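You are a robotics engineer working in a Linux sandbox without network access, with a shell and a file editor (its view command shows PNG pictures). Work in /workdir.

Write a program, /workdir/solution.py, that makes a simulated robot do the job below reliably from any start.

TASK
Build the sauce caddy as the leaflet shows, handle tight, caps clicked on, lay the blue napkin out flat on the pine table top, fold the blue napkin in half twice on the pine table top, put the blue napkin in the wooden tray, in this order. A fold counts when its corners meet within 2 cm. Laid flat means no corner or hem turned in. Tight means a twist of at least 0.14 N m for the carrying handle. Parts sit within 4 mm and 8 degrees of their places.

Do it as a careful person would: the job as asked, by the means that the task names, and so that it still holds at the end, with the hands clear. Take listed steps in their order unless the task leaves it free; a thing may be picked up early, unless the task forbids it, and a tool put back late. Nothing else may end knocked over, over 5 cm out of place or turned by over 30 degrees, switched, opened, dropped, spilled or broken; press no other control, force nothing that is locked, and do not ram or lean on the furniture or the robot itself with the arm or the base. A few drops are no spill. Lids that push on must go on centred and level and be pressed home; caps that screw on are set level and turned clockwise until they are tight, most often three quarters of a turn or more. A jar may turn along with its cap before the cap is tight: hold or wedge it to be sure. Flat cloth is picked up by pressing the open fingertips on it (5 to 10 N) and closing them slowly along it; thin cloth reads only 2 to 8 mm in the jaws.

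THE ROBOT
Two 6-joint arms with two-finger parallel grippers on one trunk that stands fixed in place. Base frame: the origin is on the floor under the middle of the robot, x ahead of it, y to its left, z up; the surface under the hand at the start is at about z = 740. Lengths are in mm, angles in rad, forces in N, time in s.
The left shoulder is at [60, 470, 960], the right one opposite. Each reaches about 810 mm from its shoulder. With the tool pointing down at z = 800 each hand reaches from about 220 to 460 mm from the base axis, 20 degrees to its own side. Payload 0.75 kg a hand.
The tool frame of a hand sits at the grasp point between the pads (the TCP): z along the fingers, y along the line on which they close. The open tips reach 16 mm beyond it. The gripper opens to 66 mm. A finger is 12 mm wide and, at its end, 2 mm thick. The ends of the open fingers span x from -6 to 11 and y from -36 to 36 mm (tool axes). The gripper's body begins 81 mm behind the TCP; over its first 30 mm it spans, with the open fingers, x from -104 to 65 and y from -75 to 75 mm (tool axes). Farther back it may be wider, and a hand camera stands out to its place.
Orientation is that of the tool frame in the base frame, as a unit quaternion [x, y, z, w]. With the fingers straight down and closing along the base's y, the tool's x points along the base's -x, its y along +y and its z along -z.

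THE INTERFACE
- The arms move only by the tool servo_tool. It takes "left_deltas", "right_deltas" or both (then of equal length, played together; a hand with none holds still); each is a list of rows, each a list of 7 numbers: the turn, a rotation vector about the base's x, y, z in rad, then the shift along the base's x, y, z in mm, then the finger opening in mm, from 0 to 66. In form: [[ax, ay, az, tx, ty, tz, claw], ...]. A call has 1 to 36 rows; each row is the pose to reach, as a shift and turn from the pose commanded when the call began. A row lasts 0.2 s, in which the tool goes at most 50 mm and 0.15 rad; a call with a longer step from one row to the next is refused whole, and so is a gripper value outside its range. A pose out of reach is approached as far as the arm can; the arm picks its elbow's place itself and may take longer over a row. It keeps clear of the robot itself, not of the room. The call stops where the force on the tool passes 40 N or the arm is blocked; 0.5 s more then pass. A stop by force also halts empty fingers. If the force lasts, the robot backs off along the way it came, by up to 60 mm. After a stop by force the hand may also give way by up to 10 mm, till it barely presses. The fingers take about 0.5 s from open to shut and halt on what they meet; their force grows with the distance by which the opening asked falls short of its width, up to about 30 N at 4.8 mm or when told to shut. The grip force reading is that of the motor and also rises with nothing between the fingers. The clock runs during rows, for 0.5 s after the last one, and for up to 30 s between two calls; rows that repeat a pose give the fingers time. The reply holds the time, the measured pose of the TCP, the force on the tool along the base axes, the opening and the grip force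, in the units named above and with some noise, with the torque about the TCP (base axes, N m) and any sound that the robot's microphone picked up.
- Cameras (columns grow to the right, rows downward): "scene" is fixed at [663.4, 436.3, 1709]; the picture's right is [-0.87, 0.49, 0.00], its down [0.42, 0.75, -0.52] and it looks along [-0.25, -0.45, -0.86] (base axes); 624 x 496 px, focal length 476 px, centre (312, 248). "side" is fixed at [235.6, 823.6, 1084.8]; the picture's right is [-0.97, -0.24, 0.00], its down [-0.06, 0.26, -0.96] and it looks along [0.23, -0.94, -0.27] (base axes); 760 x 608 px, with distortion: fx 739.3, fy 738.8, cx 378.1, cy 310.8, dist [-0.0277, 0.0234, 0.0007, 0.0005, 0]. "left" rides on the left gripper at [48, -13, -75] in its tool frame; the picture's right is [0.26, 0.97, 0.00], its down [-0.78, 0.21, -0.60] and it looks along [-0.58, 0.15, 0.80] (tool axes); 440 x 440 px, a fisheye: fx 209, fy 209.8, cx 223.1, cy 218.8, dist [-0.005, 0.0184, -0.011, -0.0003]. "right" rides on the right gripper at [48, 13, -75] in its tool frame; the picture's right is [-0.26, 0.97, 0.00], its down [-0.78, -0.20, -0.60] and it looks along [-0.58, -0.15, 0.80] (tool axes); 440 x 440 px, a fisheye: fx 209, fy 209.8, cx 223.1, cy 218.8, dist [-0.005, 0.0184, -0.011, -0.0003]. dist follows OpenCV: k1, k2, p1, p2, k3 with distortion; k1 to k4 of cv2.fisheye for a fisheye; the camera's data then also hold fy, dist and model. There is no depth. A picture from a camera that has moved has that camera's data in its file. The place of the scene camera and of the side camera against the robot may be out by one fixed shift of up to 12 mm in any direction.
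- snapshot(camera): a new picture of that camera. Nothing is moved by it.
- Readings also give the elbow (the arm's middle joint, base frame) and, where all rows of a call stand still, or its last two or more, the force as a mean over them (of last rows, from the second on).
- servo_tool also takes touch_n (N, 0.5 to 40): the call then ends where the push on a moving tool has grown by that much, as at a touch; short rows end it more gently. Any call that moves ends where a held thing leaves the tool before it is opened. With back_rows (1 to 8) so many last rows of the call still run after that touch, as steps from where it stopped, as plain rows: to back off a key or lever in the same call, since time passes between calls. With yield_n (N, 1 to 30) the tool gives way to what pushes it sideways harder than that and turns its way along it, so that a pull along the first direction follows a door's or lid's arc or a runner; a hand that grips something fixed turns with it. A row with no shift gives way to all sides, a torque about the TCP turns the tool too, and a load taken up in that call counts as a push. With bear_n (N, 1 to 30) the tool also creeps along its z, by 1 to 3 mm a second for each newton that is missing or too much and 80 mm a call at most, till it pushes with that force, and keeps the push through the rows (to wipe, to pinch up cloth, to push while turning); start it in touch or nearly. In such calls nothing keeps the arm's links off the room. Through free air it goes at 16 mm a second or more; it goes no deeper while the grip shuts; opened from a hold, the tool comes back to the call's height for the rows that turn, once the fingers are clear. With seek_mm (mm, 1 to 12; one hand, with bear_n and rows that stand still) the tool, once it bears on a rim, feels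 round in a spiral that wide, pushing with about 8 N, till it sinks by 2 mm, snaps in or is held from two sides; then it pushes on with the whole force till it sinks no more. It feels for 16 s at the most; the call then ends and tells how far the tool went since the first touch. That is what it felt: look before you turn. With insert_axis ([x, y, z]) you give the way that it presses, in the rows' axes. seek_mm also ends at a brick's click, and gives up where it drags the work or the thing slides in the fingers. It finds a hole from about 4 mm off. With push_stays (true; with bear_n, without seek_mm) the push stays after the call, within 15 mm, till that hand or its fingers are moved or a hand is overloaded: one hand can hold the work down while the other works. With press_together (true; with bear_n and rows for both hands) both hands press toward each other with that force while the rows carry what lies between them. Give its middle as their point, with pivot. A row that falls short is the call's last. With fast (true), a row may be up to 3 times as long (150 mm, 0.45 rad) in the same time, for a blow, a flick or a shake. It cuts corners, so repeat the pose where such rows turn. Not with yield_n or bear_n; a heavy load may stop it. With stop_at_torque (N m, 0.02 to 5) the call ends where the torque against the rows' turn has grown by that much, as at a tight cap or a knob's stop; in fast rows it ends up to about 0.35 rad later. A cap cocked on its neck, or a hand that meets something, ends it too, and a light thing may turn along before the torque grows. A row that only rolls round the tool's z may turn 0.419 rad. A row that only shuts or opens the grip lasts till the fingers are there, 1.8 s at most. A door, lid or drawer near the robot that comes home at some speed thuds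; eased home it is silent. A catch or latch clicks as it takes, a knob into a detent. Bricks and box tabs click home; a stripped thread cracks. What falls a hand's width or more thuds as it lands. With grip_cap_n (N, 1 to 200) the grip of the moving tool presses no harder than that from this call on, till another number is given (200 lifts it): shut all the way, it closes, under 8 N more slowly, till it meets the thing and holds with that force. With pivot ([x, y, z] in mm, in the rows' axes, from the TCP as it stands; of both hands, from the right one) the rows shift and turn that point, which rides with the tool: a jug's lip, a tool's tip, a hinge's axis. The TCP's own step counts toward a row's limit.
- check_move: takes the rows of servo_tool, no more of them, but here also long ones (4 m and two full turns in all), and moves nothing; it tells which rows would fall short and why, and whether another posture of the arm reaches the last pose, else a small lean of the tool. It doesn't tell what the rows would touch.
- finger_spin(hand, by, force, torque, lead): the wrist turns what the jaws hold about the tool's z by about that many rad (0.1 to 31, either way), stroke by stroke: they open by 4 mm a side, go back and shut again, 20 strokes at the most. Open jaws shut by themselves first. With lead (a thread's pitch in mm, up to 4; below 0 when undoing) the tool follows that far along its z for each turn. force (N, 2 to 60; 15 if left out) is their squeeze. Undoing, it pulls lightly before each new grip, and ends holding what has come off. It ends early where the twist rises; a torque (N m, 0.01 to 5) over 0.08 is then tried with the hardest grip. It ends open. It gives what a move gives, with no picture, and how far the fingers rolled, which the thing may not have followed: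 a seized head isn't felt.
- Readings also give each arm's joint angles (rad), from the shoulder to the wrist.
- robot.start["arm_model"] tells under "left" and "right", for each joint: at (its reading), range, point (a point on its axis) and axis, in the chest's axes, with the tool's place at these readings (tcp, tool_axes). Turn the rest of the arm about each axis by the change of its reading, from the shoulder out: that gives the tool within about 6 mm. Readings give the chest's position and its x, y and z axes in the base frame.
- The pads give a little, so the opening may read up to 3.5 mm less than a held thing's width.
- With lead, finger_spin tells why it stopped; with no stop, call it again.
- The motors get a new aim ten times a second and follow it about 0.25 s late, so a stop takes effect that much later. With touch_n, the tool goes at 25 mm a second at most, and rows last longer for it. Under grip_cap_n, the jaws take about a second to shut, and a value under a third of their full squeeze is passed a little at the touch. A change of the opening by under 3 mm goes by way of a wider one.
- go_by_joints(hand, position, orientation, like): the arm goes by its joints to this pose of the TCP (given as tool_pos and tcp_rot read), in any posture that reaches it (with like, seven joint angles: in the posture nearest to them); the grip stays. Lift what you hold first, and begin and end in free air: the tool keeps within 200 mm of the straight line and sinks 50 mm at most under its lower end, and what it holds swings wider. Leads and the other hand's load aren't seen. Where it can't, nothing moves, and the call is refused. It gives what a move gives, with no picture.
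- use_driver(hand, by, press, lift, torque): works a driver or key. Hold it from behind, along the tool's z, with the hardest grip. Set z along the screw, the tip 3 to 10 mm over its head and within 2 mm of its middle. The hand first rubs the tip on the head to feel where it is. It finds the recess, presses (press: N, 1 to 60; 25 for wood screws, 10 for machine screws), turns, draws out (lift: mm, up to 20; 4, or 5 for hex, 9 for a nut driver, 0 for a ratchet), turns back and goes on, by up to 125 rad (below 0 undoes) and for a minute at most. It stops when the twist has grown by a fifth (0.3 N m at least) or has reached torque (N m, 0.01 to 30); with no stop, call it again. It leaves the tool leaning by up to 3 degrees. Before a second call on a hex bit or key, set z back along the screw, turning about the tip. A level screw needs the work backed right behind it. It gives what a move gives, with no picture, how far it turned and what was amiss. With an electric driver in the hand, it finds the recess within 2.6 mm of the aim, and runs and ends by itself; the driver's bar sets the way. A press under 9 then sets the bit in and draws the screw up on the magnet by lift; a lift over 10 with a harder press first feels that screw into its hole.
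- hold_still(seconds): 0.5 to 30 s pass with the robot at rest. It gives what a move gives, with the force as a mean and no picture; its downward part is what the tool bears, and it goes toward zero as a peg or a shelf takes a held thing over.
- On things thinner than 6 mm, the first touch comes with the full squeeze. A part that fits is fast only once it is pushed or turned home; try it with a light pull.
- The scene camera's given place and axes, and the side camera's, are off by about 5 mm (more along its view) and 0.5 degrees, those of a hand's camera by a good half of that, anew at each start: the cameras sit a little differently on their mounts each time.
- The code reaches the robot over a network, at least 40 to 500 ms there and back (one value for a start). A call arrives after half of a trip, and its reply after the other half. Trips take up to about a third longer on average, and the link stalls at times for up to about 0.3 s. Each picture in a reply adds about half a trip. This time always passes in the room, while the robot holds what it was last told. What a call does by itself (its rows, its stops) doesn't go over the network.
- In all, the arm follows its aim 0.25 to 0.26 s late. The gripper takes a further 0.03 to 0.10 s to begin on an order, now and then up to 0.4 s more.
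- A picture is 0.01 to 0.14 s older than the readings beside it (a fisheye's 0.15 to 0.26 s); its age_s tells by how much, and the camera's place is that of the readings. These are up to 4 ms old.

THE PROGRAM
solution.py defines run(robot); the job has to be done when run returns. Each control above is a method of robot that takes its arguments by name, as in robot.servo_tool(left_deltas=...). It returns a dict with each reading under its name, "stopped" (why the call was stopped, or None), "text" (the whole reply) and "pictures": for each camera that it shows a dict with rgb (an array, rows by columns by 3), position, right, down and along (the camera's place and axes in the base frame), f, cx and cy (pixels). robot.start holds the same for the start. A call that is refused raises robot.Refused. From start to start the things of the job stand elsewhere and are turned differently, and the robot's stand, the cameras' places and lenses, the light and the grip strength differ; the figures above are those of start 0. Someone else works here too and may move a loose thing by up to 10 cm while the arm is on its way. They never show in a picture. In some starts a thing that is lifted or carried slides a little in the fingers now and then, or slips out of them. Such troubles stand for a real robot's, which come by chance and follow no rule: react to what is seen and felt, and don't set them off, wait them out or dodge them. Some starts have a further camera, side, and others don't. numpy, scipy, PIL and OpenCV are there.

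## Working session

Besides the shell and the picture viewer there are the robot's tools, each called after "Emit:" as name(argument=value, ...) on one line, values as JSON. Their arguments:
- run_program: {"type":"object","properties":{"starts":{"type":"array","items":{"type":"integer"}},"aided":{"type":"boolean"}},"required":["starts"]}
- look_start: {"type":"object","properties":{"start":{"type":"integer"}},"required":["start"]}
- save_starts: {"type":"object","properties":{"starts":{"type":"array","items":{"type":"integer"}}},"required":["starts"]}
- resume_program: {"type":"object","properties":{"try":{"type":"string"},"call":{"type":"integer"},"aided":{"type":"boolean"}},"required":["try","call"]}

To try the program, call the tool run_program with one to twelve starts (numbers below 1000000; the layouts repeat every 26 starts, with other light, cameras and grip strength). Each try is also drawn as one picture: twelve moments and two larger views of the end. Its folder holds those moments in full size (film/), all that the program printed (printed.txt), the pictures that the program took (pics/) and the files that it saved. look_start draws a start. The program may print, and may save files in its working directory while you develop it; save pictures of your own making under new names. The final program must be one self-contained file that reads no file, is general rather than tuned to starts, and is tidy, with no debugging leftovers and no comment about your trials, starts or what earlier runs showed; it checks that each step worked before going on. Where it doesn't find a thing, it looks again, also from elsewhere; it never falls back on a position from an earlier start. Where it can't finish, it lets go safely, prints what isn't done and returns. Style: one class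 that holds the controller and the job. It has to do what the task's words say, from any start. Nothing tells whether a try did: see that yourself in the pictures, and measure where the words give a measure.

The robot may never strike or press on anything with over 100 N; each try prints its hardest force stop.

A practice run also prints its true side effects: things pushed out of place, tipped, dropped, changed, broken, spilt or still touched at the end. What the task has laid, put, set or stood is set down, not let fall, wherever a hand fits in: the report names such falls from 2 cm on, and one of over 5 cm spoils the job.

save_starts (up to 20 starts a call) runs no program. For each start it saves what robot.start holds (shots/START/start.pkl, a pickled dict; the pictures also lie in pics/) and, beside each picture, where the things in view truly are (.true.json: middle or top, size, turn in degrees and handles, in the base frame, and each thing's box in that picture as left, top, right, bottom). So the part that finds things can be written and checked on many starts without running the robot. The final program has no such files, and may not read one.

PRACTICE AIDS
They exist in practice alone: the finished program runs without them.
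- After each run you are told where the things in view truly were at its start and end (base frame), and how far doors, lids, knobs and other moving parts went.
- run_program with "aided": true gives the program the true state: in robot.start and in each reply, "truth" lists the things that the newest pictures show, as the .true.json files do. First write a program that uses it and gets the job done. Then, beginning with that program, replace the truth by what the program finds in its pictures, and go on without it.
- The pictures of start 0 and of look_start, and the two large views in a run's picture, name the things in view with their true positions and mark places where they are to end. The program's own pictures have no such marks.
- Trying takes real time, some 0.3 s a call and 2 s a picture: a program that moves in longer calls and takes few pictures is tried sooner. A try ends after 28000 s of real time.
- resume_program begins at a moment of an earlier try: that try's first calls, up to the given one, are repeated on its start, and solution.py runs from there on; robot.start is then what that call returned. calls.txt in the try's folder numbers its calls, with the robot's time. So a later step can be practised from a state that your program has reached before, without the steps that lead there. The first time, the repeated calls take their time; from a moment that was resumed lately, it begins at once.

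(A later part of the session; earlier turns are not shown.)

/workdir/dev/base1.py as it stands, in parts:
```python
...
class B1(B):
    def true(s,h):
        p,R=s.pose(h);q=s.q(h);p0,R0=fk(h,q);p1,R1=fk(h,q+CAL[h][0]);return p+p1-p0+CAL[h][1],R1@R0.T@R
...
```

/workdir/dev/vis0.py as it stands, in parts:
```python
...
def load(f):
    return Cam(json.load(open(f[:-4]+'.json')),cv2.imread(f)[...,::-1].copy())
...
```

```bash
cd /workdir; cat src/60_seeing.py src/70_planning.py
```

```text
    # ------------------------------------------------------------ seeing

    @staticmethod
    def camera_pose(picture):
        left, _, right = np.linalg.svd(np.transpose([picture[k] for k in ('right', 'down', 'along')]))
        return np.array(picture['position'], float), left @ right

    def look(self, name):
        """Takes a picture; the view's pose follows the calibration."""
        picture = self.call('snapshot', camera=name)['pictures'][name]
        camera, rgb = self.cameras[name], np.asarray(picture['rgb'])
        if camera.pine is None:
            camera.pine = pine_colour(rgb)
        view = Record(
            name=name, fisheye=picture.get('model') == 'fisheye',
            focal=np.array([picture['f'], picture.get('fy', picture['f'])]),
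            centre=np.array([picture['cx'], picture['cy']]),
            dist=np.array(picture.get('dist', [0] * 5), float),
            smooth=cv2.GaussianBlur(rgb, (0, 0), .7), maps=colour_maps(rgb, camera.pine),
            free=np.full(rgb.shape[:2], 255, np.uint8))
        if name in HANDS:
            joints = inverse(name, *compose(self.camera_pose(picture), invert(camera.mount)),
                             self.joints(name)[3])
            flex = unknown([.001] * 3 + [.3] * 3)
            view.unknowns = [camera.error, self.arms[name].error, flex]
            view.hand = Record(unknowns=view.unknowns[1:], gap=self.gap(name),
                               pose=lambda: displaced(self.tool(name, joints), flex.value))
            view.pose = lambda: displaced(compose(view.hand.pose(), camera.mount), camera.error.value)
        else:
            view.unknowns = [camera.error]
            view.pose = lambda: displaced(camera.mount, camera.error.value)
        self.refresh(view)
        return view

    def refresh(self, view):
        """Brings a view's pose up to date; masks the hand's own fingers and the leaflet's print."""
        view.pos, view.rot = view.pose()
        view.free[:] = 0 if view.name in HANDS else 255
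        if view.name in HANDS:
            pos, rot = view.hand.pos, view.hand.rot = view.hand.pose()
            cv2.circle(view.free, view.centre.astype(int).tolist(), int(1.08 * view.focal[0]), 255, -1)
            view.free[int(view.centre[1] + .65 * view.focal[1]):] = 0
            for piece in finger_pieces(view.hand.gap):
                blank_out(view.free, project(view, piece @ rot.T + pos), 2)
        view.open = np.minimum(view.free, 255 - view.maps['dark'])
        view.real = view.open.copy()
        leaflet = self.things['leaflet']
        if leaflet.pos is not None:
            slope = np.array([LEAFLET_LEAN, 0, LEAFLET_HEIGHT])
            face = np.array([[slope * t + (0, y * (LEAFLET_HALF + 5), 0) for y in np.linspace(-1, 1, 7)]
                             for t in np.linspace(0, 1, 5)]) @ leaflet.rot.T + leaflet.pos
            for i, k in product(range(4), range(6)):
                patch = face[i:i + 2, k:k + 2].reshape(4, 3)
                if ((patch - view.pos) @ view.rot[:, 2]).min() > 0:
                    blank_out(view.real, project(view, patch), 1)

    def add_thing(self, name, kind, colour, base=None, offset=()):
        self.things[name] = Record(name=name, kind=kind, colour=colour, pos=None, rot=np.eye(3),
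                                   base=self.things.get(base), offset=np.array(offset, float),
                                   fitted=False)

    def scan(self, views, thing, near=None, radius=0.):
        """Searches for a standing thing, near a place or all over the table; gives score and pose."""
        coarse = {'table': 30, 'leaflet': 16, 'tray': 12, 'caddy': 10}.get(thing.kind, 6)
        yaws = {'leaflet': np.arange(-.35, .36, .07), 'tray': np.arange(8) * np.pi / 16,
                'caddy': np.arange(8) * np.pi / 16}.get(thing.kind, [0.])
        if near is not None:
            places = grid(at_height(near, TABLE), radius, radius, coarse)
        elif thing.kind == 'table':
            places = grid((570, 0, TABLE), 150, 390, coarse)
        elif thing.kind == 'leaflet':
            places = grid(self.things['table'].pos + (80, 0, 0), 112, 496, coarse)
        else:
            places = grid(self.things['table'].pos, *BOX['table'][:2], coarse)
        if thing.kind not in ('table', 'leaflet') and self.things['leaflet'].pos is not None:
            local = (places - self.things['leaflet'].pos) @ self.things['leaflet'].rot
            places = places[(local[:, 0] < 0) | (abs(local[:, 1]) > LEAFLET_HALF)]
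        _, pos, yaw = search(views, thing, places, yaws)
        score, pos, yaw = search(views, thing, grid(pos, coarse, coarse, coarse / 4),
                                 yaw + np.linspace(-.09, .09, 7) if len(yaws) > 1 else yaws)
        return score, (pos, rot_z(yaw))

    def find_all(self, views):
        for thing in self.things.values():
            thing.score, pose = self.scan(views, thing)
            thing.pos, thing.rot = pose if thing.score > .25 or thing.kind == 'table' else (None, pose[1])
            if thing.kind == 'leaflet':
                for view in views:
                    self.refresh(view)

    def calibrate(self, views, sightings, noise):
        """Fits the arms, the cameras and the things' places to what has been seen."""
        blocks = {id(block): block for view in views for block in view.unknowns}
        places = [loosen(thing, on_table(thing))
                  for thing in self.things.values() if thing.pos is not None]
        adjust(sightings, [*blocks.values(), *places], noise)
        for view in views:
            self.refresh(view)

    def spot(self, views, radius):
        """Rough sightings of the things' middles, for as long as the cameras are far off."""
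        sightings = []
        for view, thing in product(views, self.things.values()):
            if thing.pos is not None and thing.kind not in ('table', 'leaflet'):
                score, (pos, _) = self.scan([view], thing, thing.pos, radius)
                middle = UP * template(thing.kind)[0][0, 2]
                if score > .5:
                    sightings.append(Record(view=view, thing=thing, points=np.array([middle] * 2),
                                            pixels=project(view, pos + middle), across=np.eye(2)))
        return sightings

    @staticmethod
    def edges(view, thing, reach):
        eye = (view.pos - thing.pos) @ thing.rot
        return [trace(view, thing, edge, reach) for edge in outlines(thing, eye) if len(edge[0])]

    @staticmethod
    def finger_edges(view, reach):
        sightings = []
        for side, (outward, tip, root) in product((-1, 1), FINGER_EDGES):
            points = (np.linspace(tip, root, 24) + (0, view.hand.gap / 2, 0)) * (1, side, 1)
            tangents = np.tile(unit(points[1] - points[0]), (len(points), 1))
            normals = np.tile((0., side * outward, 0.), (len(points), 1))
            sightings.append(trace(view, view.hand, (points, tangents, normals, 'finger'), reach))
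        return sightings

    def list_things(self):
        self.add_thing('table', 'table', 'pine')
        self.add_thing('leaflet', 'leaflet', 'white')
        self.add_thing('tray', 'tray', 'brown')
        self.add_thing('caddy', 'caddy', 'brown')
        self.add_thing('handle', 'handle', 'brown', 'caddy', UP * BOX['caddy'][2])
        wells = {colour: (x * WELL_OFFSET, y * WELL_OFFSET, WELL_FLOOR) for colour, (x, y) in WELL_OF.items()}
        self.add_thing('salt', 'salt', 'white', 'caddy', wells['white'])
        for colour in SAUCES:
            self.add_thing(colour + ' bottle', 'bottle', colour, 'caddy', wells[colour])
            self.add_thing(colour + ' cap', 'cap', colour, colour + ' bottle', UP * CAP_SEAT)

    def survey(self):
        """Looks the table over, finds the things and calibrates both arms against them."""
        self.list_things()
        self.follow({hand: self.swing(hand, self.rest_pose(hand)) for hand in HANDS})
        fixed = self.overview()
        views = fixed + self.sweep()
        self.work_out(fixed, views)
        self.find_heap(views)
        self.find_plate(views)

    def overview(self):
        """The fixed cameras' views, with the arms out of the way."""
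        for hand in HANDS:
            self.park(hand)
        return [self.look(name) for name in self.cameras if name not in HANDS]

    def sweep(self):
        """Views from the empty hands, from all round the table."""
        views = []
        for index in range(len(SURVEY)):
            tracks = {}
            for hand in self.empty_hands():
                mirror = np.array([1, SIDE[hand], 1, 1, SIDE[hand], SIDE[hand]])
                station = SURVEY[index if hand == 'left' else index - len(SURVEY) // 2]
                pos, spot, heading = np.split(mirror * station, [3, 5])
                tracks[hand] = self.swing(hand, (pos, aimed(at_height(spot, TABLE) - pos, heading[0])))
                self.arms[hand].gap = OPEN if index % 3 != 1 else 40.
            self.follow(tracks, rest=2)
            views += [self.look(hand) for hand in tracks]
        return views

    def locate(self, thing):
        """Searches the whole table for a thing that is not where it was."""
        views, rot = self.overview(), thing.rot if thing.kind in BOX else np.eye(3)
        for again in (True, False):
            score, (thing.pos, turned) = self.scan([self.isolate(view, thing) for view in views], thing)
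            thing.rot = least_turned(turned, rot)
            if score > .2:
                close = self.look_at(thing.pos, grid(thing.pos + UP * 290, 180, 180, 90))
                if self.recheck([close] if close else views, thing):
                    return
            if again:
                views = self.overview() + self.sweep()
        thing.pos = None
        raise RuntimeError(f'the {thing.name} is not to be found')

    def work_out(self, fixed, views):
        def fingers(reach):
            return [s for view in views[len(fixed):] for s in self.finger_edges(view, reach)]

        for reach in (22, 14, 8, 4):
            self.calibrate(views, fingers(reach), reach)
        for evidence, radius, noise in ((fixed, 96, 6.), (views, 36, 3.)):
            self.find_all(evidence)
            self.calibrate(views, self.spot(views, radius) + fingers(4), noise)
        for reaches in ((8, 6, 4), (5, 3, 2, 2)):
            self.find_all(views)
            marks = [thing for thing in self.things.values()
                     if thing.pos is not None and thing.kind not in ('leaflet', 'salt', 'handle')]
            for reach in reaches:
                found = [s for view, thing in product(views, marks) for s in self.edges(view, thing, reach)]
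                self.calibrate(views, found + fingers(reach), .4 * reach)
        self.find_all(views)
        for thing in self.things.values():
            if thing.pos is not None and thing.kind != 'leaflet':
                self.measure(views, thing, on_table(thing))

    def measure(self, views, thing, sigma, frame=None, reaches=(8, 5, 3, 2, 2)):
        """Fits a thing, with all that is fitted to it, to its edges; gives the share found in place."""
        change, parts = loosen(thing, sigma, frame), {thing.name: thing}
        for part in self.things.values():
            if part.fitted and part.base.name in parts:
                parts[part.name] = part
                part.unknowns = [change]
                part.pose = lambda part=part: compose(part.base.pose(), (part.offset, np.eye(3)))
                part.pos, part.rot = part.pose()
        sights = [(self.isolate(view, part), part) for view, part in product(views, parts.values())]
        for reach in reaches:
            sightings = [s for view, part in sights for s in self.edges(view, part, reach)]
            adjust(sightings, [change], .5 * reach)
        found = sum((abs(misfit(s)) < 1.2).sum() for s in sightings)
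        return found / (sum(s.expected for s in sightings) + 5)

    def isolate(self, view, thing):
        """A copy of the view in which things that hide this one, or look like it, are masked."""
        view = Record(**{**vars(view), 'free': view.free.copy()})
        for other in self.things.values():
            if other is thing or other.pos is None or other.kind in ('table', 'leaflet'):
                continue
            hull = hull_points(other)
            alike = other.colour == thing.colour and thing.kind != 'handle'
            hides = other.kind in PROFILE and (
                thing.pos is None or thing.kind not in PROFILE or other.pos[2] > thing.pos[2] + 60
                or (hull[:, 2].max() > thing.pos[2]
                    and norm((other.pos - view.pos)[:2]) < norm((thing.pos - view.pos)[:2])))
            if (alike or hides) and ((hull - view.pos) @ view.rot[:, 2]).min() > 0:
                blank_out(view.free, project(view, hull), 2)
        view.open, view.real = np.minimum(view.open, view.free), np.minimum(view.real, view.free)
        return view

    def recheck(self, views, thing):
        """Measures a thing on the table anew, even if it was moved; tells whether it is seen."""
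        pos, rot = thing.pos, thing.rot
        fits = [(.4, pos, rot), (self.measure(views, thing, on_table(thing)) + .1, thing.pos, thing.rot)]
        if fits[1][0] < .6:
            thing.pos = None
            score, (thing.pos, turned) = self.scan([self.isolate(view, thing) for view in views],
                                                   thing, pos, 130)
            thing.rot = least_turned(turned, rot)
            if score > .25:
                fits.append((self.measure(views, thing, on_table(thing)), thing.pos, thing.rot))
        share, thing.pos, thing.rot = max(fits, key=lambda fit: fit[0])
        self.follow_up()
        return share > .4

    def find_heap(self, views):
        """The space that the napkin fills, as points."""
        table = self.things['table']
        points = np.vstack([grid(table.pos + UP * z, *BOX['table'][:2], 10) for z in range(2, 70, 12)])
        blue, seen = np.zeros((2, len(points)))
        for view in views:
            pixels = project(view, points)
            visible = sample(view.real, pixels)
            blue += visible * sample(view.maps['blue'], pixels)
            seen += visible
        self.heap = points[blue > .8 * seen + .3]

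    # ------------------------------------------------------------ planning

    def arm_spheres(self, hand, track, gap=None):
        """Spheres that cover the arm and its load, for each set of joint angles."""
        arm = self.arms[hand]
        body = hand_spheres(hand, self.gap(hand) if gap is None else gap)
        for thing in self.carried(hand) if gap is None else ():
            pos, rot = compose(invert(self.tool(hand)), (thing.pos, thing.rot))
            spheres = thing_spheres(thing)
            body = np.vstack([body, np.c_[spheres[:, :3] @ rot.T + pos, spheres[:, 3]]])
        centres = []
        for q in track:
            elbow, wrist, rot = arm_frames(hand, q + arm.error.value[:6])
            centres.append(np.vstack([(body[:, :3] + UP * HAND_LENGTH) @ rot.T + wrist,
                                      np.linspace(elbow, wrist, 6)]))
        return np.array(centres) + arm.error.value[6:], np.r_[body[:, 3], [48] * 6]

    def clearance(self, hand, track, gap=None, ignore=()):
        """How far the arm keeps from everything; given a gap, as if empty and the other parked."""
        centres, radii = self.arm_spheres(hand, track, gap)
        room = centres[..., 2] - TABLE + np.where(radii < 8, 30, 0)
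        room = np.minimum(room, norm((centres - SHOULDER[hand])[..., :2]) - 90
                          + 3 * np.maximum(centres[..., 2] - SHOULDER[hand][2], 0))
        skipped = [thing.name for thing in (*ignore, *self.carried(hand))]
        for thing in self.things.values():
            if thing.pos is not None and thing.name not in skipped:
                room = np.minimum(room, distance_to(thing, centres))
        if len(self.heap):
            room = np.minimum(room, KDTree(self.heap).query(centres, distance_upper_bound=120)[0] - 4)
        if gap is None:
            others, sizes = self.arm_spheres(OTHER[hand], [self.joints(OTHER[hand])])
            for centre, size in zip(others[0][sizes > 10], sizes[sizes > 10]):
                room = np.minimum(room, norm(centres - centre) - size - 10)
        return (room - radii).min(1)

    def reaches(self, hand, *poses):
        return all(within_limits(self.joints_for(hand, pose)) for pose in poses)

    def awkwardness(self, hand, poses, gap, headroom=0., ignore=()):
        """A cost for each pose, which is come at from above; infinite where it can't be taken."""
        joints = np.array([[self.joints_for(hand, raised(pose, height))
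                            for height in np.linspace(0, headroom, 3 if headroom else 1)]
                           for pose in poses])
        cost = np.full(len(poses), np.inf)
        fine = within_limits(joints).all(1)
        if fine.any():
            q = joints[fine]
            room = self.clearance(hand, q.reshape(-1, 6), gap, ignore).reshape(len(q), -1).min(1)
            cost[fine] = (np.where(room > 1, 4 * np.exp(-room.clip(0) / 8), np.inf)
                          + 1.5 * ramp(q[:, :, 2].min(1), 1.1, .5) ** 2 + 1.5 * ramp(abs(q[:, 0, 4]), .6, 0) ** 2
                          + ramp(q[:, 0, 1], 1.1, 1.2) + .3 * q[:, 0, 3] ** 2 + .04 * q[:, 0, 5] ** 2)
        return cost

    def overhead(self, hand, pose, z):
        """The pose raised to a height, and drawn in as far as the arm's reach demands."""
        pos = at_height(pose[0], max(z, pose[0][2]))
        least_bend = JOINT_LOW[2] - .05 + .4 * ramp(pos[2] - pose[0][2], 60, 120)
        for _ in range(20):
            if self.joints_for(hand, (pos, pose[1]))[2] > least_bend:
                break
            pos = pos + 12 * unit((SHOULDER[hand] - pos) * (1, 1, 0))
        return pos, pose[1]

    def travel(self, hand, pose, speed=1.):
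        for _ in range(4):
            self.follow({hand: self.way_to(hand, pose)}, speed, rest=2)
            if norm(self.tool(hand)[0] - pose[0]) < 30:
                return
        raise RuntimeError(f'the {hand} arm does not get to where it is sent')

    def way_to(self, hand, pose):
        """A track to a pose in free air that keeps clear of everything."""
        ways = []
        for z in (0, 880, 920, 960, 1000, 1050, 1100, 1160):
            track = self.line(hand, [self.overhead(hand, self.tool(hand), z)])
            top = self.joints_for(hand, self.overhead(hand, pose, z))
            track += list(np.linspace(track[-1], top, 30)) + self.line(hand, [pose], top)
            room = self.clearance(hand, track)
            ways.append((min(room[12:44].min(), 30), -z, track))
            if ways[-1][0] == 30:
                break
        return max(ways)[2]

    def park(self, hand):
        if norm(self.tool(hand)[0] - self.rest_pose(hand)[0]) > 40:
            self.travel(hand, self.rest_pose(hand))

    def best_grasp(self, hand, thing, pose, tilt, gap, ignore=()):
        """The cost and heading of the best grasp at this tilt, were the thing at this pose."""
        headings = bearing((pose[0] - SHOULDER[hand]) @ pose[1]) + np.arange(24) * np.pi / 12
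        cost = self.awkwardness(hand, [grasp_on(thing.kind, pose, heading, tilt) for heading in headings],
                                gap, HOVER, [thing, *ignore])
        return cost.min(), headings[cost.argmin()]

    def grasp_costs(self, hand, thing, pose, play, tilts=TILTS):
        gap = min(OPEN, GRASP[thing.kind][2] + play)
        return np.array([self.best_grasp(hand, thing, pose, tilt, gap, self.mates(thing, pose))[0]
                         + (.5 if tilt >= 0 else 1.5) * abs(tilt) for tilt in tilts])

    def mates(self, thing, pose):
        """The part that the thing is joined to, if the pose is its seat."""
        return [thing.base] if norm(pose[0] - self.seat(thing)[0]) < 1 else []

    def viewpoint(self, target, places):
        """The hand and pose, with the camera at one of the places, from which to see a point best."""
        options = []
        for hand in self.empty_hands():
            poses, penalties = [], []
            for place, heading, tilt in product(places, np.arange(12) * np.pi / 6, (0, .35, .7)):
                rot = pointing(heading, tilt)
                off_axis = np.arccos(unit(target - place) @ rot[:, 2])
                if off_axis < .3 or (off_axis < .75 and -.3 < unit(target - place) @ rot[:, 0] < .05):
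                    poses.append((place - rot @ self.cameras[hand].mount[0], rot))
                    penalties.append(off_axis + norm(target - place) / 300
                                     + norm(place - self.tool(hand)[0]) / 1500)
            if poses:
                cost = self.awkwardness(hand, [raised(pose, -20) for pose in poses], OPEN, 20) + penalties
                options.append((cost.min(), hand, poses[cost.argmin()]))
        cost, hand, pose = min(options, default=(np.inf, None, None))
        return (hand, pose) if np.isfinite(cost) else None

    def look_at(self, target, places):
        """A view of a point from one of the places, or None if no hand gets there."""
        found = self.viewpoint(target, places)
        if not found:
            return None
        hand, pose = found
        self.park(OTHER[hand])
        self.arms[hand].gap = OPEN
        self.travel(hand, pose)
        return self.look(hand)
```

```bash
cd /workdir; cat src/80_caddy.py src/99_run.py; ls dev; cat dev/build.py dev/cx.py; cat dev/pm dev/lg
```

```text
    # ------------------------------------------------------------ handling parts

    def seat(self, thing):
        """Where the part belongs, on its base as that stands now."""
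        return compose((thing.base.pos, thing.base.rot), (thing.offset, np.eye(3)))

    def carried(self, hand):
        load = self.arms[hand].load
        if load is None:
            return []
        return [load] + [thing for thing in self.things.values() if thing.fitted and load.kind == 'caddy']

    def follow_up(self):
        """Moves what the hands hold along with them, and fitted parts along with their bases."""
        for hand, arm in self.arms.items():
            if arm.load is not None:
                arm.load.pos, arm.load.rot = compose(self.tool(hand), arm.hold)
        for thing in self.things.values():
            if thing.fitted:
                thing.pos, thing.rot = self.seat(thing)

    def find_plate(self, views):
        """Turns the caddy's frame so that the brass plate lies toward its -y."""
        caddy = self.things['caddy']
        sides = [caddy.rot @ rot_z(k * np.pi / 2) for k in range(4)]

        def evidence(view):
            view = self.isolate(view, caddy)
            brass, weight = np.transpose([brassiness(view, caddy.pos, rot) for rot in sides])
            return (np.clip(brass, 0, .25) - .09) * weight

        total, unseen = sum(map(evidence, views), np.zeros(4)), [0, 1, 2, 3]
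        while unseen and not (total.max() > .15 and np.sort(total)[2] < .01):
            side = max(unseen, key=total.__getitem__)
            unseen.remove(side)
            places = [sides[side] @ (x, -y, z) + caddy.pos
                      for x in (-80, 0, 80) for y, z in ((170, 150), (200, 190), (230, 250))]
            view = self.look_at(sides[side] @ (0, -68, 14) + caddy.pos, places)
            if view:
                total += 3 * evidence(view)
        caddy.rot = sides[total.argmax()]

    def pick(self, hand, thing, tilt):
        """Takes a part up from the table; tells whether it is in the hand."""
        arm, width = self.arms[hand], GRASP[thing.kind][2]
        self.park(OTHER[hand])
        cost, heading = self.best_grasp(hand, thing, (thing.pos, thing.rot), tilt, min(OPEN, width + 22))
        planned = thing.pos

        def grasp():
            return grasp_on(thing.kind, (thing.pos, thing.rot), heading, tilt)

        arm.gap = OPEN
        self.travel(hand, raised(grasp(), HOVER))
        for height in (20, 0):
            if not self.recheck([self.look(hand)], thing):
                thing.pos = None
            if thing.pos is None or norm(thing.pos - planned) > 12:
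                self.move(hand, self.overhead(hand, self.tool(hand), TABLE + 200))
                return False
            arm.gap = min(OPEN, width + 22)
            self.settle(hand, raised(grasp(), height), 1.5 + height / 8)
        self.grip(hand, 0.)
        if abs(self.gap(hand) + 2 - width) > 6:
            self.let_go(hand)
            return False
        pos, rot = compose(invert(self.tool(hand)), (thing.pos, thing.rot))
        middle = pos + rot[:, 2] * GRASP[thing.kind][0]
        arm.load, arm.hold = thing, (pos - middle * (0, 1, 0), rot)
        self.move(hand, raised(self.tool(hand), HOVER), speed=.5, rest=2)
        return self.check_hold(hand, self.look(hand))

    def check_hold(self, hand, view):
        """Measures how the part lies in the fingers; tells whether it is still there."""
        arm = self.arms[hand]
        thing, tool = arm.load, (view.hand.pos, view.hand.rot)
        if self.gap(hand) < 2:
            arm.load = thing.pos = None
            return False
        fits = []
        for bonus, sigma, reaches in ((.08, [.007, .01, 0, .5, .2, .5], (5, 3, 2, 2)),
                                      (0, [.02, .05, 0, 1.5, .2, 2], (14, 9, 5, 3, 2, 2))):
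            thing.pos, thing.rot = compose(tool, arm.hold)
            pads = (thing.pos + thing.rot[:, 2] * GRASP[thing.kind][0], tool[1])
            fits.append((self.measure([view], thing, sigma, pads, reaches) + bonus, thing.pos, thing.rot))
        arm.hold = compose(invert(tool), max(fits, key=lambda fit: fit[0])[1:])
        self.follow_up()
        return True

    def let_go(self, hand, play=14):
        """Opens the fingers till they are free, and lifts the hand off."""
        self.arms[hand].load = None
        for _ in range(3):
            self.grip(hand, min(OPEN, self.gap(hand) + play))
            if self.reading[hand + '_gripper_force'] < 2:
                break
        clear = self.overhead(hand, self.tool(hand), self.tool(hand)[0][2] + HOVER)
        if self.move(hand, clear, speed=.4, rest=2)['stopped']:
            self.move(hand, clear, speed=.4, rest=2)

    def holding_at(self, hand, pos, rot):
        """The tool's pose, near to this rotation, at which its load stands upright at pos."""
        offset, within = self.arms[hand].hold
        axis = rot @ within[:, 2]
        rot = turn(unit(np.cross(axis, UP)) * np.arccos(np.clip(axis[2], -1, 1))) @ rot
        return pos - rot @ offset, rot

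    def bring(self, hand, pose, height):
        """Carries the load to above a pose; gives the tool's rotation for setting it down."""
        thing, axis = self.arms[hand].load, self.arms[hand].hold[1][:, 2]
        tilt = np.arctan2(-axis[0], -axis[2])
        _, heading = self.best_grasp(hand, thing, pose, tilt, self.gap(hand) + 12, self.mates(thing, pose))
        rot = grasp_on(thing.kind, pose, heading, tilt)[1]
        self.travel(hand, self.holding_at(hand, pose[0] + UP * height, rot), speed=.8)
        return rot

    def press(self, hand, force, rows, **options):
        return self.stay([hand], rows, bear_n=force, insert_axis=[0, 0, -1], **options)

    def lower(self, hand, pos):
        """Lowers the load to a place, or until it bears on something; gives the height that is left."""
        thing = self.arms[hand].load
        for _ in range(3):
            before = thing.pos[2]
            self.move(hand, self.holding_at(hand, pos, self.tool(hand)[1]), speed=.15, rest=1, touch_n=9)
            if thing.pos[2] < pos[2] + 1.5 or thing.pos[2] > before - 2:
                break
        return thing.pos[2] - pos[2]

    def set_down(self, hand, pos):
        """Stands the load on the table."""
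        thing = self.arms[hand].load
        rot = self.bring(hand, (pos, np.eye(3)), 30)
        if self.check_hold(hand, self.look(hand)):
            self.settle(hand, self.holding_at(hand, pos + UP * 10, rot), 2.)
            self.lower(hand, pos)
            self.let_go(hand, 22)
            thing.pos, thing.rot = pos, np.eye(3)

    def offer_up(self, hand, thing, height):
        """Brings the held part to just above its seat, by sight; tells whether it is still held."""
        caddy = self.things['caddy']
        for _ in range(4):
            planned = self.seat(thing)
            rot = self.bring(hand, planned, height + 25)
            for extra, tolerance in ((7, 2.5), (0, 1.1)):
                view = self.look(hand)
                if not self.check_hold(hand, view):
                    return False
                if not self.recheck([view], caddy) and extra:
                    self.locate(caddy)
                    if norm(self.seat(thing)[0] - planned[0]) < 10:
                        self.bring(hand, planned, height + 25)
                if norm(self.seat(thing)[0] - planned[0]) >= 10:
                    break
                target = self.seat(thing)[0] + UP * (height + extra)
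                self.settle(hand, self.holding_at(hand, target, rot), tolerance, 6)
            else:
                return True
        raise RuntimeError('the caddy does not stay in its place')

    def engage(self, hand, thing, rim, home):
        """Slips the held part past the rim of its seat, down to home; tells whether it went in."""
        for attempt in range(4):
            if not self.offer_up(hand, thing, rim + 5):
                return False
            target = self.seat(thing)[0] + UP * home
            if self.lower(hand, target) > .6 * (rim - home) and attempt:
                self.press(hand, 4, 8, seek_mm=5)
            if thing.pos[2] - target[2] < .6 * (rim - home):
                return True
        raise RuntimeError(f'the {thing.name} does not go onto its seat')

    def roll(self, hand, centre, angle, **options):
        """Turns the upright hand about the vertical through a point."""
        pos, rot = self.tool(hand)
        return self.move(hand, *[(at_height(centre, pos[2]), pointing(bearing(-rot[:, 0]) + part))
                                 for part in np.linspace(0, angle, 5)[1:]], **options)

    def screw_on(self, hand, handle):
        """Turns the handle home stroke by stroke, bearing down so that the caddy can't turn along."""
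        if not self.engage(hand, handle, 12, 3):
            return False
        for _ in range(10):
            self.press(hand, 14, 6)
            stroke = np.clip(SIDE[hand] * self.joints(hand)[5] + 2.3, .1, 4.8)
            tight = False
            if self.roll(hand, self.tool(hand)[0], -stroke, bear_n=14, stop_at_torque=.24)['stopped']:
                for _ in range(3):
                    self.send({hand: [(np.zeros(3), rot_z(-.04 * min(row, 4))) for row in range(1, 7)]},
                              bear_n=16)
                    tight = self.reading[hand + '_moment'][2] > .26
                    if tight:
                        break
            self.press(hand, 1, 6)
            self.arms[hand].load, handle.fitted = None, True
            self.grip(hand, 50.)
            if tight:
                return True
            self.recheck([self.look(hand)], self.things['caddy'])
            self.roll(hand, handle.pos, 2.5 - SIDE[hand] * self.joints(hand)[5])
            heading = bearing(-self.tool(hand)[1][:, 0])
            self.settle(hand, grasp_on('handle', (handle.pos, np.eye(3)), heading, 0))
            self.grip(hand, 0.)
            if self.gap(hand) < 20:
                self.let_go(hand)
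                return False
        raise RuntimeError('the handle does not come tight')

    def put_in_well(self, hand, thing):
        return self.engage(hand, thing, BOX['caddy'][2] - WELL_FLOOR, 0)

    def click_on(self, hand, cap):
        """Presses the cap onto its bottle until it is heard to snap."""
        snaps = self.snaps
        for _ in range(3):
            if not self.engage(hand, cap, 11, 2):
                return False
            for force in (18, 25, 30):
                if self.snaps == snaps:
                    self.press(hand, force, 8)
            self.press(hand, 1, 8)
            if self.snaps > snaps:
                return True
        raise RuntimeError(f'the {cap.name} does not click on')

    def seated(self, hand, thing):
        """Lets go of a part, and tells whether it is then seen on its seat; a cap was heard to be."""
        thing.fitted = True
        self.let_go(hand, 10)
        view = self.look(hand)
        self.recheck([view], self.things['caddy'])
        return thing.kind == 'cap' or (
            self.measure([view], thing, [.01, .01, 0, 1, 1, 1], reaches=(4, 3, 2)) > .25
            and norm(thing.pos - self.seat(thing)[0]) < 4)

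    def route(self, thing):
        """The hand and tilt to take a part with, and where to stand it for the other hand, if need be."""
        here = {hand: self.grasp_costs(hand, thing, (thing.pos, thing.rot), 22) for hand in HANDS}
        there = {hand: self.grasp_costs(hand, thing, self.seat(thing), 10) for hand in HANDS}
        if thing.kind == 'handle':
            there = {hand: np.where(TILTS == 0, cost, np.inf) for hand, cost in there.items()}
        options = [((here[hand] + there[hand]).min(), hand, TILTS[(here[hand] + there[hand]).argmin()], None)
                   for hand in HANDS]
        last = min(HANDS, key=lambda hand: there[hand].min())
        for first in HANDS:
            if min(option[0] for option in options) > here[first].min() + there[last].min() + 2:
                spots = self.free_spots(thing)
                far = np.maximum(norm(spots - SHOULDER[last]), norm(spots - SHOULDER[first]) - 110)
                for spot in spots[np.argsort(far.clip(520) + norm(spots - thing.pos) / 20)[:20]]:
                    pose = (spot, np.eye(3))
                    onward = self.grasp_costs(last, thing, pose, 22, [TILTS[there[last].argmin()]])[0]
                    cost = here[first] + self.grasp_costs(first, thing, pose, 22) + onward + there[last].min()
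                    brink = ramp(spot[0] - self.things['table'].pos[0] + BOX['table'][0], 110, 40)
                    options.append((cost.min() + 1 + brink, first, TILTS[cost.argmin()], spot))
        cost, *plan = min(options, key=lambda option: option[0])
        if not np.isfinite(cost):
            raise RuntimeError(f'no hand can get at the {thing.name}')
        return plan

    def free_spots(self, thing):
        """Places on the table with room all round."""
        table = self.things['table']
        spots = grid(table.pos, BOX['table'][0] - 40, BOX['table'][1] - 50, 25)
        room = np.min([distance_to(other, spots + UP * 10) for other in self.things.values()
                       if other.pos is not None and other is not thing], 0)
        if len(self.heap):
            room = np.minimum(room, KDTree(self.heap[:, :2]).query(spots[:, :2])[0])
        return spots[room > 50]

    def fit(self, thing, join):
        """Gets a part onto its seat, trying again until it is seen to sit there."""
        for _ in range(8):
            if thing.pos is None:
                self.locate(thing)
            hand, tilt, spot = self.route(thing)
            if not self.pick(hand, thing, tilt):
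                continue
            if spot is not None:
                self.set_down(hand, spot)
            elif join(hand, thing) and self.seated(hand, thing):
                return
            else:
                thing.fitted, thing.pos = False, None
        raise RuntimeError(f'the {thing.name} would not go on')

    def build_caddy(self):
        self.fit(self.things['handle'], self.screw_on)
        for name in ['salt'] + [colour + ' bottle' for colour in SAUCES]:
            self.fit(self.things[name], self.put_in_well)
        for colour in SAUCES:
            self.fit(self.things[colour + ' cap'], self.click_on)


def run(robot):
    Job(robot).run()
__pycache__
base0.py
base1.py
build.py
cal1.pkl
cal1.py
cal2.py
cal3.py
cal4.py
cal5.py
cal6.py
cx.py
ed.py
fr.py
hooks.py
keep15.pkl
lg
m1.py
m2.py
m3.py
m4.py
mont.py
plan0.py
pm
replay.py
s1.py
s2.py
sol.py
t.py
tr.py
traced.txt
vis0.py
vis1.py
vis2.py
wrap.py
"""build.py final | build.py dev 'python statements using job'"""
import sys,glob
src=''.join(open(f).read() for f in sorted(glob.glob('/workdir/src/*.py')))
open('/workdir/dev/sol.py','w').write(src)
if len(sys.argv)>1:
    if sys.argv[1]=='dev':
        body=sys.argv[2] if len(sys.argv)>2 else 'job.run()'
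        if body.endswith('.py'): body=open(body).read()
        src+='\n\nBODY='+repr(body)+'\n'+open('/workdir/dev/wrap.py').read()
    open('/workdir/solution.py','w').write(src)
compile(src,'x','exec')
# cloth experiment helpers, exec'd in the dev wrapper
def nap(tag='',cams=('scene',)):
    vs=[job.look(c) for c in cams if c in job.cameras];t=job.truth('blue napkin')
    job.say('NAP',tag,np.array(t['own_corners']).astype(int).tolist(),t.get('lies_open'),t.get('top_z'),'gaps',job.gap('left'),job.gap('right'))
    return np.array(t['own_corners'],float)
def rows(gaps,**k):
    r=job.call('servo_tool',**k,**{h+'_deltas':[[0]*6+[float(x)] for x in g] for h,g in gaps.items()})
    for h,g in gaps.items():job.arms[h].gap=float(g[-1])
    return r
def tip(p,rot,z=None):
    c=min([np.array([-1.5,0,16]),np.array([9,0,16])],key=lambda c:(rot@c)[2]) if abs(rot[2,0])>.05 else np.array([3.7,0,16])
    return at_height(p,p[2] if z is None else TABLE+z)-rot@c,rot
def pinch(h,p,rot,w=36,z=4,force=6,go=True):
    job.arms[h].gap=w
    if go:job.travel(h,tip(p,rot,z+45))
    job.settle(h,tip(p,rot,z+8),2.)
    job.move(h,tip(p,rot,-1),speed=.15,touch_n=8)
    job.press(h,force,6)
    a=job.tool(h)[0]
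    rows({h:list(np.linspace(w,0,int(w/4)+1))+[0,0,0]},bear_n=force,insert_axis=[0,0,-1])
    job.say('pinch',h,(a-tip(p,rot,0)[0]).round(1),(job.tool(h)[0]-tip(p,rot,0)[0]).round(1),job.gap(h))
def both(ways,speed=.5,**k):
    return job.follow({h:job.line(h,w) for h,w in ways.items()},speed,**k)
#!/bin/bash
# pm run start cols scale 'sed-range' [grep] : montage of the run's pictures in order
d=/workdir/runs/$(printf %03d $1)_start$2/pics
python3 /workdir/dev/mont.py /workdir/v/a.png $3 $4 $(ls -v $d/*.png | grep -E "${6:-.}" | sed -n "$5")
#!/bin/bash
# lg run start from to
awk -v a=${3:-0} -v b=${4:-99999} '($1+0>=a && $1+0<=b) || $1+0==0' /workdir/runs/$(printf %03d $1)_start$2/log.txt | sed -E 's/ gaps .*//; s/  +/ /g; s/\[ /[/g; s/ \]/]/g; s/\.0([],])/\1/g; s/the force on the tool changed by as much.*/touch/; s/stopped in row/row/; s/axis \[-?0\. -?0\.\] //; s/servo_tool //' | cut -c1-${W:-200}
```

```bash
cd /workdir; cat dev/wrap.py; cat dev/t.py; cat dev/traced.txt; cat dev/replay.py; cat dev/ed.py; ls runs; ls runs/020_start23; cat runs/020_start23/printed.txt | head -30
```

```text
import pickle, traceback, time as _time
cv2.setNumThreads(1)
class Recorder:
    def __init__(s,rb):
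        s.rb=rb;s.start=rb.start;s.Refused=rb.Refused;s.f=open('rec.pkl','wb');s.n=0;s.put('start',{},rb.start)
    def put(s,name,k,r):
        r=dict(r);r['pictures']={c:{**p,'rgb':cv2.imencode('.png',p['rgb'])[1]} for c,p in r.get('pictures',{}).items()}
        pickle.dump((name,k,r),s.f);s.f.flush()
    def __getattr__(s,name):
        def f(**k):
            r=getattr(s.rb,name)(**k);s.n+=1;s.put(name,k,r);return r
        return f
exec(open('/workdir/dev/hooks.py').read())
def run(robot):
    m=__import__('re').match(r'#resume (\S+) (\d+)',BODY)
    job=DevJob.restore(Recorder(robot),m[1],int(m[2])) if m else DevJob(Recorder(robot));t0=_time.time()
    try: exec(open('/workdir/dev/cx.py').read()+BODY,{**globals(),'job':job})
    except Exception:
        job.say(traceback.format_exc());print(traceback.format_exc().splitlines()[-1])
    job.keep();job.say('END real',round(_time.time()-t0),'cpu',round(_time.process_time()))
#resume 019_start23 303
job.park('right')
C=nap('heap',('left',));h='left'
job.heap=np.zeros((0,3))
R=pointing(-.6,.2)
pinch(h,C[3]+(3,-14,0),R)
job.move(h,raised(job.tool(h),150),(np.array([430,40,1150]),pointing(-.9,.7)),speed=.7,rest=6)
nap('hang',('scene','side','left'))
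job.arms['right'].gap=OPEN
job.travel('right',(np.array([380,-150,930]),pointing(1.3,1.3)));nap('hang',('right',))
job.move(h,(np.array([430,-80,1080]),pointing(-.9,.7)),speed=.5,rest=3) if 0 else 0
job.park('right')
job.move(h,(np.array([400,-100,1120]),pointing(-1,.8)),speed=.5,rest=6)
job.move(h,(np.array([400,-30,1010]),pointing(-1,.7)),(np.array([400,230,790]),pointing(-1.2,.5)),(np.array([400,290,770]),pointing(-1.2,.5)),speed=.5,rest=3)
C=nap('kite',('scene','side','left'))
job.travel('right',(np.array([400,-10,960]),pointing(1.2,.2)));nap('kite',('right',))
route pick set_down look_at fit lower locate seatedimport pickle,sys,os,glob,time
os.environ.setdefault('OMP_NUM_THREADS','1');os.environ.setdefault('OPENBLAS_NUM_THREADS','1')
from sol import *
import sol
from mont import mont
cv2.setNumThreads(1)
exec(open('/workdir/dev/hooks.py').read())
def records(run):
    f=open(f'{run}/rec.pkl','rb');L=[]
    while True:
        try:L.append(pickle.load(f))
        except Exception:return L
def dec(r): return {**r,'pictures':{c:{**p,'rgb':cv2.imdecode(p['rgb'],1)} for c,p in r['pictures'].items()}}
class End(BaseException):pass
class Replay:
    class Refused(Exception):pass
    def __init__(s,run,stop=None): s.L=records(run);s.start=dec(s.L[0][2]);s.n=0;s.stop=stop
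    def __getattr__(s,name):
        def f(**k):
            s.n+=1
            if s.n>=len(s.L) or s.L[s.n][0]!=name or (s.stop and s.n>s.stop): raise End(s.n,name)
            return dec(s.L[s.n][2])
        return f
def rundir(s,n=None): return sorted(glob.glob(f'/workdir/runs/{"%03d"%n if n else "*"}_start{s}'))[-1]
def mk(run,stop=None,log='/dev/null'):
    j=DevJob(Replay(run,stop));j.logfile=log;return j
COL=dict(red=(0,0,255),green=(0,255,0),yellow=(0,255,255),blue=(255,0,0),brown=(0,70,140),white=(255,255,255),dark=(120,0,120),pine=(90,110,110))
def paint(v): return np.clip(sum(v.maps[k][...,None]/255*np.array(c) for k,c in COL.items()),0,255).astype(np.uint8)
def dots(im,uv,sc,col,r=7):
    for u in np.reshape(uv,(-1,2)):
        if np.abs(u).max()<2000:cv2.circle(im,tuple((((u+.5)*sc-.5)*8).astype(int).tolist()),r,col,-1,cv2.LINE_AA,3)
def show(v,things=(),sc=1,sight=(),mask=True):
    im=cv2.resize(v.smooth[...,::-1],None,fx=sc,fy=sc,interpolation=cv2.INTER_CUBIC)
    if mask:cv2.drawContours(im,cv2.findContours(cv2.resize(v.free,None,fx=sc,fy=sc,interpolation=0),cv2.RETR_LIST,1)[0],-1,(160,0,160),1)
    for t in things:
        if t.pos is None:continue
        P=template('leaflet')[0] if t.kind=='leaflet' else np.vstack([e[0] for e in outlines(t,(v.pos-t.pos)@t.rot)])
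        dots(im,project(v,P@t.rot.T+t.pos),sc,(255,255,0))
    for s in sight:
        if s.view is v:dots(im,s.pixels,sc,(0,0,255))
    return im
import glob
def rep(a,b,n=1):
    fs=[f for f in glob.glob('/workdir/src/*.py') if a in open(f).read()]
    assert len(fs)==1,(fs,a[:80]);s=open(fs[0]).read();assert n==0 or s.count(a)==n,(s.count(a),a[:80])
    open(fs[0],'w').write(s.replace(a,b))
def span(a,z,b):
    """replace from the start of a up to (not including) z"""
    fs=[f for f in glob.glob('/workdir/src/*.py') if a in open(f).read()]
    assert len(fs)==1,(fs,a[:80]);s=open(fs[0]).read();assert s.count(a)==1,a
    i=s.index(a);k=len(s) if z is None else s.index(z,i+len(a))
    open(fs[0],'w').write(s[:i]+b+s[k:])
def fn(b):
    """replace the function or method of the same name"""
    import re
    m=re.search(r'^( *)def (\w+)\(',b,re.M);ind,name=m.groups();a=f'\n{ind}def {name}('
    fs=[f for f in glob.glob('/workdir/src/*.py') if a in open(f).read()];assert len(fs)==1,(fs,name)
    s=open(fs[0]).read();i=s.index(a)+1
    e=re.search(r'\n\n+(?= {0,%d}\S)|\n*\Z'%len(ind),s[i:])
    open(fs[0],'w').write(s[:i]+b.strip('\n')+s[i+e.start():])
003_start0
004_start0
004_start26
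004_start5
004_start52
005_start0
006_start0
007_start0
008_start1
008_start4
009_start1
009_start13
009_start15
009_start18
009_start2
009_start20
009_start3
009_start5
009_start6
009_start9
010_start1
010_start13
010_start2
010_start20
010_start3
010_start5
011_start0
011_start15
012_start0
012_start15
013_start15
014_start15
015_start15
016_start0
016_start1
016_start20
016_start23
016_start25
016_start6
017_start0
017_start6
018_start0
018_start1
018_start20
018_start23
019_start23
020_start23
calls.txt
film
film.png
log.txt
pics
printed.txt
rec.pkl
solution.py
states.pkl
```

View /workdir/start0/pics/000_scene.png

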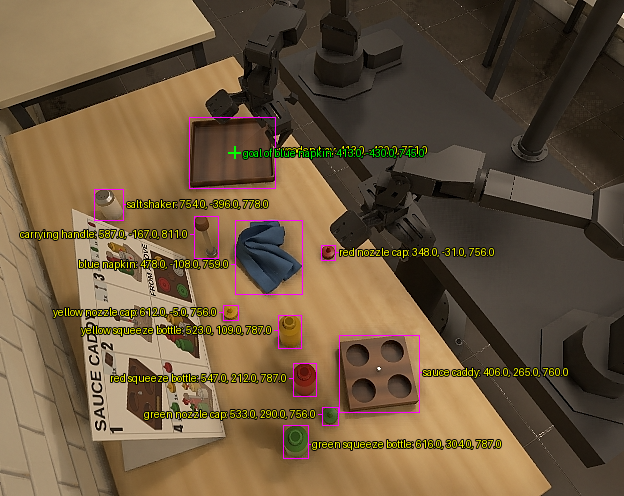

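View /workdir/runs/020_start23/film.png

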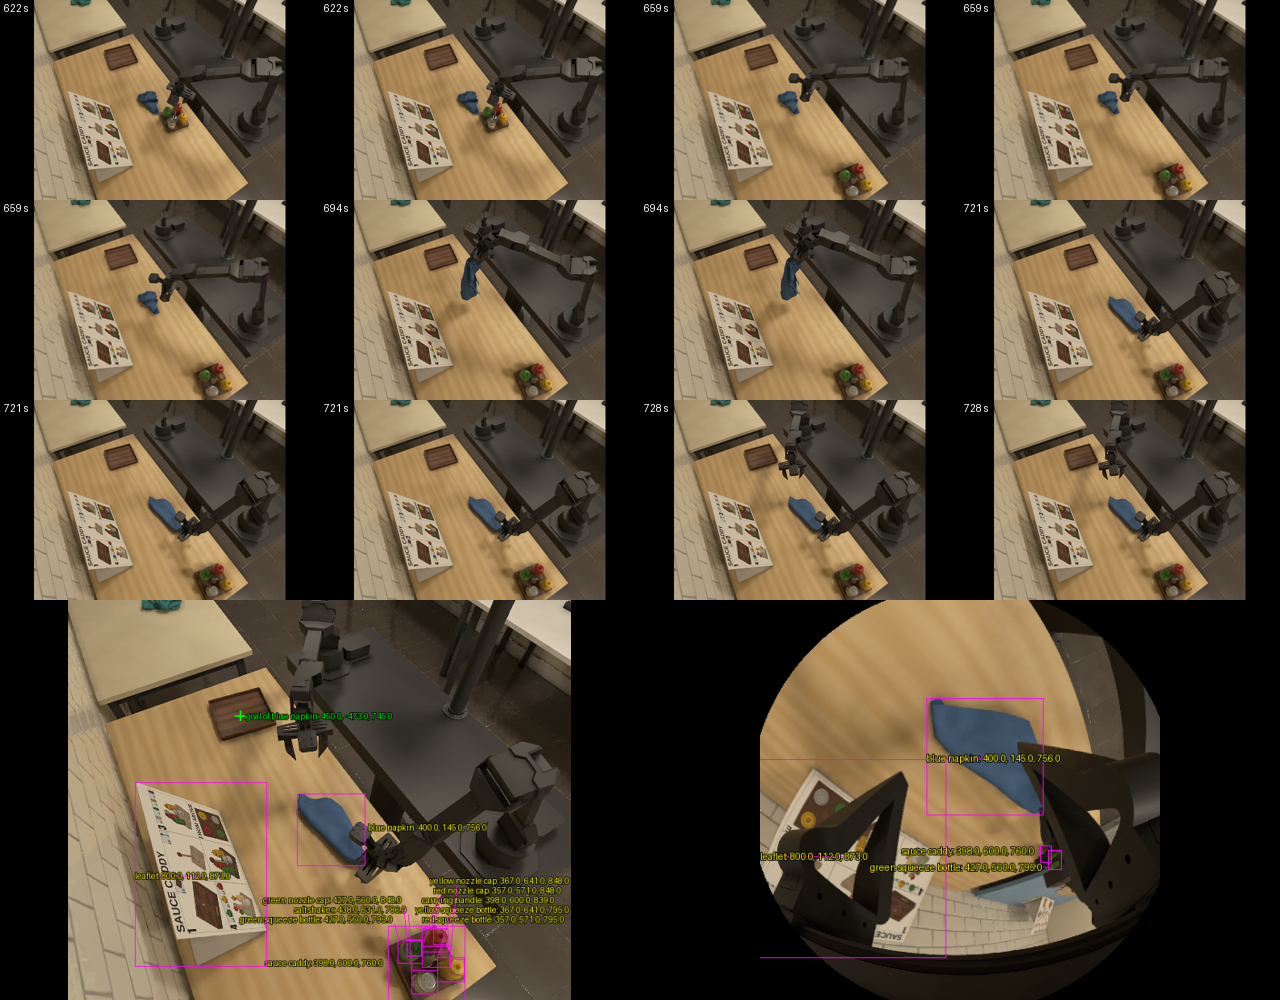

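```bash
cd /workdir; cat dev/hooks.py; cat runs/020_start23/log.txt | cut -c1-220; python3 - <<'E'
import json,glob
for s in range(26):
    T={}
    for f in glob.glob(f'/workdir/shots/{s}/pics/*.true.json'):
        d=json.load(open(f))
        L=d if isinstance(d,list) else d.get('things',d)
        for t in L:T[t['name']]=t
    if s==0:print(T['blue napkin'],T.keys())
    g=lambda n:[int(x) for x in (T[n].get('middle') or T[n].get('top') or T[n].get('pos'))[:2]] if n in T else None
    print(s,{n[:8]:g(n) for n in T if any(k in n for k in ('napkin','tray','sauce caddy','leaflet','table'))})
E
```

```text
np.set_printoptions(precision=2,suppress=True,linewidth=200)
TNAME={'caddy':'sauce caddy','salt':'salt shaker','handle':'carrying handle','tray':'wooden tray','table':'pine table top','leaflet':'leaflet',**{f'{c} bottle':f'{c} squeeze bottle' for c in SAUCES},**{f'{c} cap':f'{c} nozzle cap' for c in SAUCES}}
class DevJob(Job):
    logfile='log.txt'
    def __init__(s,robot):
        s.T={t['name']:t for t in robot.start.get('truth',[])};s.views=[]
        super().__init__(robot)
    def say(s,*a):
        with open(s.logfile,'a') as f: print('%d t%.0f'%(s.robot.n,s.reading['t']),*a,file=f)
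    def dump(s):
        return {k:v for k,v in vars(s).items() if k not in('robot','reading','views','things','arms','logfile')}|dict(
          things={n:{k:(v.name if k=='base' and v else v) for k,v in vars(t).items() if k not in('pose','unknowns')} for n,t in s.things.items()},
          arms={h:{k:(v.name if k=='load' and v else v) for k,v in vars(a).items()} for h,a in s.arms.items()})
    @classmethod
    def restore(c,robot,run,n):
        f=open(f'/workdir/runs/{run}/states.pkl','rb')
        while True:
            m,d=pickle.load(f)
            if m==n:break
        s=c.__new__(c);s.robot=robot;robot.n=n;s.reading=dict(robot.start);vars(s).update(d)
        s.things={k:Record(**t) for k,t in d['things'].items()};s.arms={h:Record(**a) for h,a in d['arms'].items()}
        for t in s.things.values():t.base=s.things.get(t.base)
        for a in s.arms.values():a.load=s.things.get(a.load)
        return s
    def keep(s):
        if s.logfile=='log.txt':
            with open('states.pkl','ab') as f:pickle.dump((s.robot.n,s.dump()),f)
    def call(s,control,**k):
        s.keep()
        r=super().call(control,**k)
        s.T.update({t['name']:t for t in r.get('truth',[])})
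        x=[l.replace('; the commanded pose is now the measured one','')[:150] for l in r['text'].split('\n') if l and not l.startswith(('left_','right_','chest','t:','stops so far','left joints','right joints'))]
        if control!='snapshot' and (x or r['stopped']): s.say('  <',control,{a:b for a,b in k.items() if 'deltas' not in a and a!='insert_axis'},'STOP' if r['stopped'] else '',x)
        return r
    def truth(s,name): return s.T.get(TNAME.get(name,name))
    def tr(s,name):
        t=s.truth(name)
        return t and '[T %s z%s tilt %s yaw %s]'%(t['centre'][:2],t['foot_top_z'],t.get('tilt'),t['yaw'])
    def measure(s,views,thing,*a,**k):
        p=thing.pos;r=super().measure(views,thing,*a,**k)
        if len(views)<6 and not(len(a)>2 and a[2][0]==5):s.say('  measure',thing.name,thing.pos.round(1),'d',(thing.pos-p).round(1),'axis',np.degrees(thing.rot[:2,2]).round(1),'share %.2f'%r,s.tr(thing.name) or '')
        return r
    def settle(s,hand,pose,*a,**k):
        n=s.robot.n;r=super().settle(hand,pose,*a,**k);p,R=s.tool(hand)
        s.say('  settle',s.robot.n-n,(p-pose[0]).round(1),np.degrees(turn_vector(R@pose[1].T)).round(1));return r
    def press(s,hand,*a,**k):
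        p=s.tool(hand)[0];r=super().press(hand,*a,**k);L=s.arms[hand].load
        s.say('  press',a,k,'moved',(s.tool(hand)[0]-p).round(1),'F',s.reading[hand+'_ft_force'],'gap',s.gap(hand),'load-seat',(L.pos-s.seat(L)[0]).round(1) if L is not None and L.base is not None else '');return r
def _short(x):
    if isinstance(x,Record):return getattr(x,'name','rec')
    if isinstance(x,np.ndarray):return str(x.round(1).tolist()) if x.size<13 and x.shape!=(3,3) else 'arr'
    if isinstance(x,(list,tuple)):return '('+','.join(map(_short,x[:6]))+')'
    if isinstance(x,dict):return '{'+','.join(f'{k}:{_short(v)}' for k,v in x.items())+'}'
    if isinstance(x,float):return '%.2f'%x
    return getattr(x,'__name__',str(x))
def _trace(name):
    def f(s,*a,**k):
        s.say('>',name,_short(a));r=getattr(Job,name)(s,*a,**k)
        if r is not None:s.say('=',name,_short(r),'gaps',s.gap('left'),s.gap('right'))
        return r
    if hasattr(Job,name):setattr(DevJob,name,f)
for _n in open('/workdir/dev/traced.txt').read().split():_trace(_n)
305 t670 NAP heap [[428, 31, 743], [430, -77, 743], [414, -26, 785], [458, 117, 741]] 0.2 815.0 gaps 65.3 65.8
308 t675   settle 2 [ 0.4 -1.8  0.5] [-0.4  0.  -0.6]
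310 t679   press (6, 6) {} moved [-0.1  0.1 -0. ] F [1.0, -1.1, 7.7] gap 35.5 load-seat 
311 t688 pinch left [1.2 0.7 2.1] [-0.2 -0.7  1.8] 2.4
315 t693 NAP hang [[412, 80, 877], [494, -4, 814], [419, 77, 955], [391, 73, 1110]] 0.13 1149.0 gaps 2.3 65.8
317 t702 NAP hang [[410, 80, 879], [498, 3, 816], [417, 76, 957], [390, 72, 1111]] 0.13 1151.0 gaps 2.3 65.8
323 t721 NAP kite [[389, 123, 741], [423, -12, 742], [414, 134, 745], [380, 292, 741]] 0.33 781.0 gaps 2.3 65.8
325 t728 NAP kite [[389, 123, 741], [423, -11, 742], [414, 135, 745], [379, 292, 741]] 0.33 781.0 gaps 2.3 65.8
325 t728 END real 166 cpu 1
{'name': 'blue napkin', 'centre': [478.0, -108.0, 759.0], 'corners': [[419.0, -28.0, 751.0], [418.0, -180.0, 744.0], [534.0, -147.0, 753.0], [523.0, -6.0, 748.0]], 'top_z': 801.0, 'own_corners': [[446.0, -89.0, 741.0], [471.0, -203.0, 743.0], [496.0, -9.0, 759.0], [458.0, -22.0, 740.0]], 'lies_open': 0.22, 'box': [48, 124, 126, 185]} dict_keys(['sauce caddy', 'red squeeze bottle', 'yellow squeeze bottle', 'green squeeze bottle', 'salt shaker', 'carrying handle', 'red nozzle cap', 'yellow nozzle cap', 'green nozzle cap', 'blue napkin', 'pine table top', 'tray', 'wooden tray'])Traceback (most recent call last):
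  File "<stdin>", line 10, in <module>
  File "<stdin>", line 9, in <lambda>
TypeError: 'NoneType' object is not subscriptable
```

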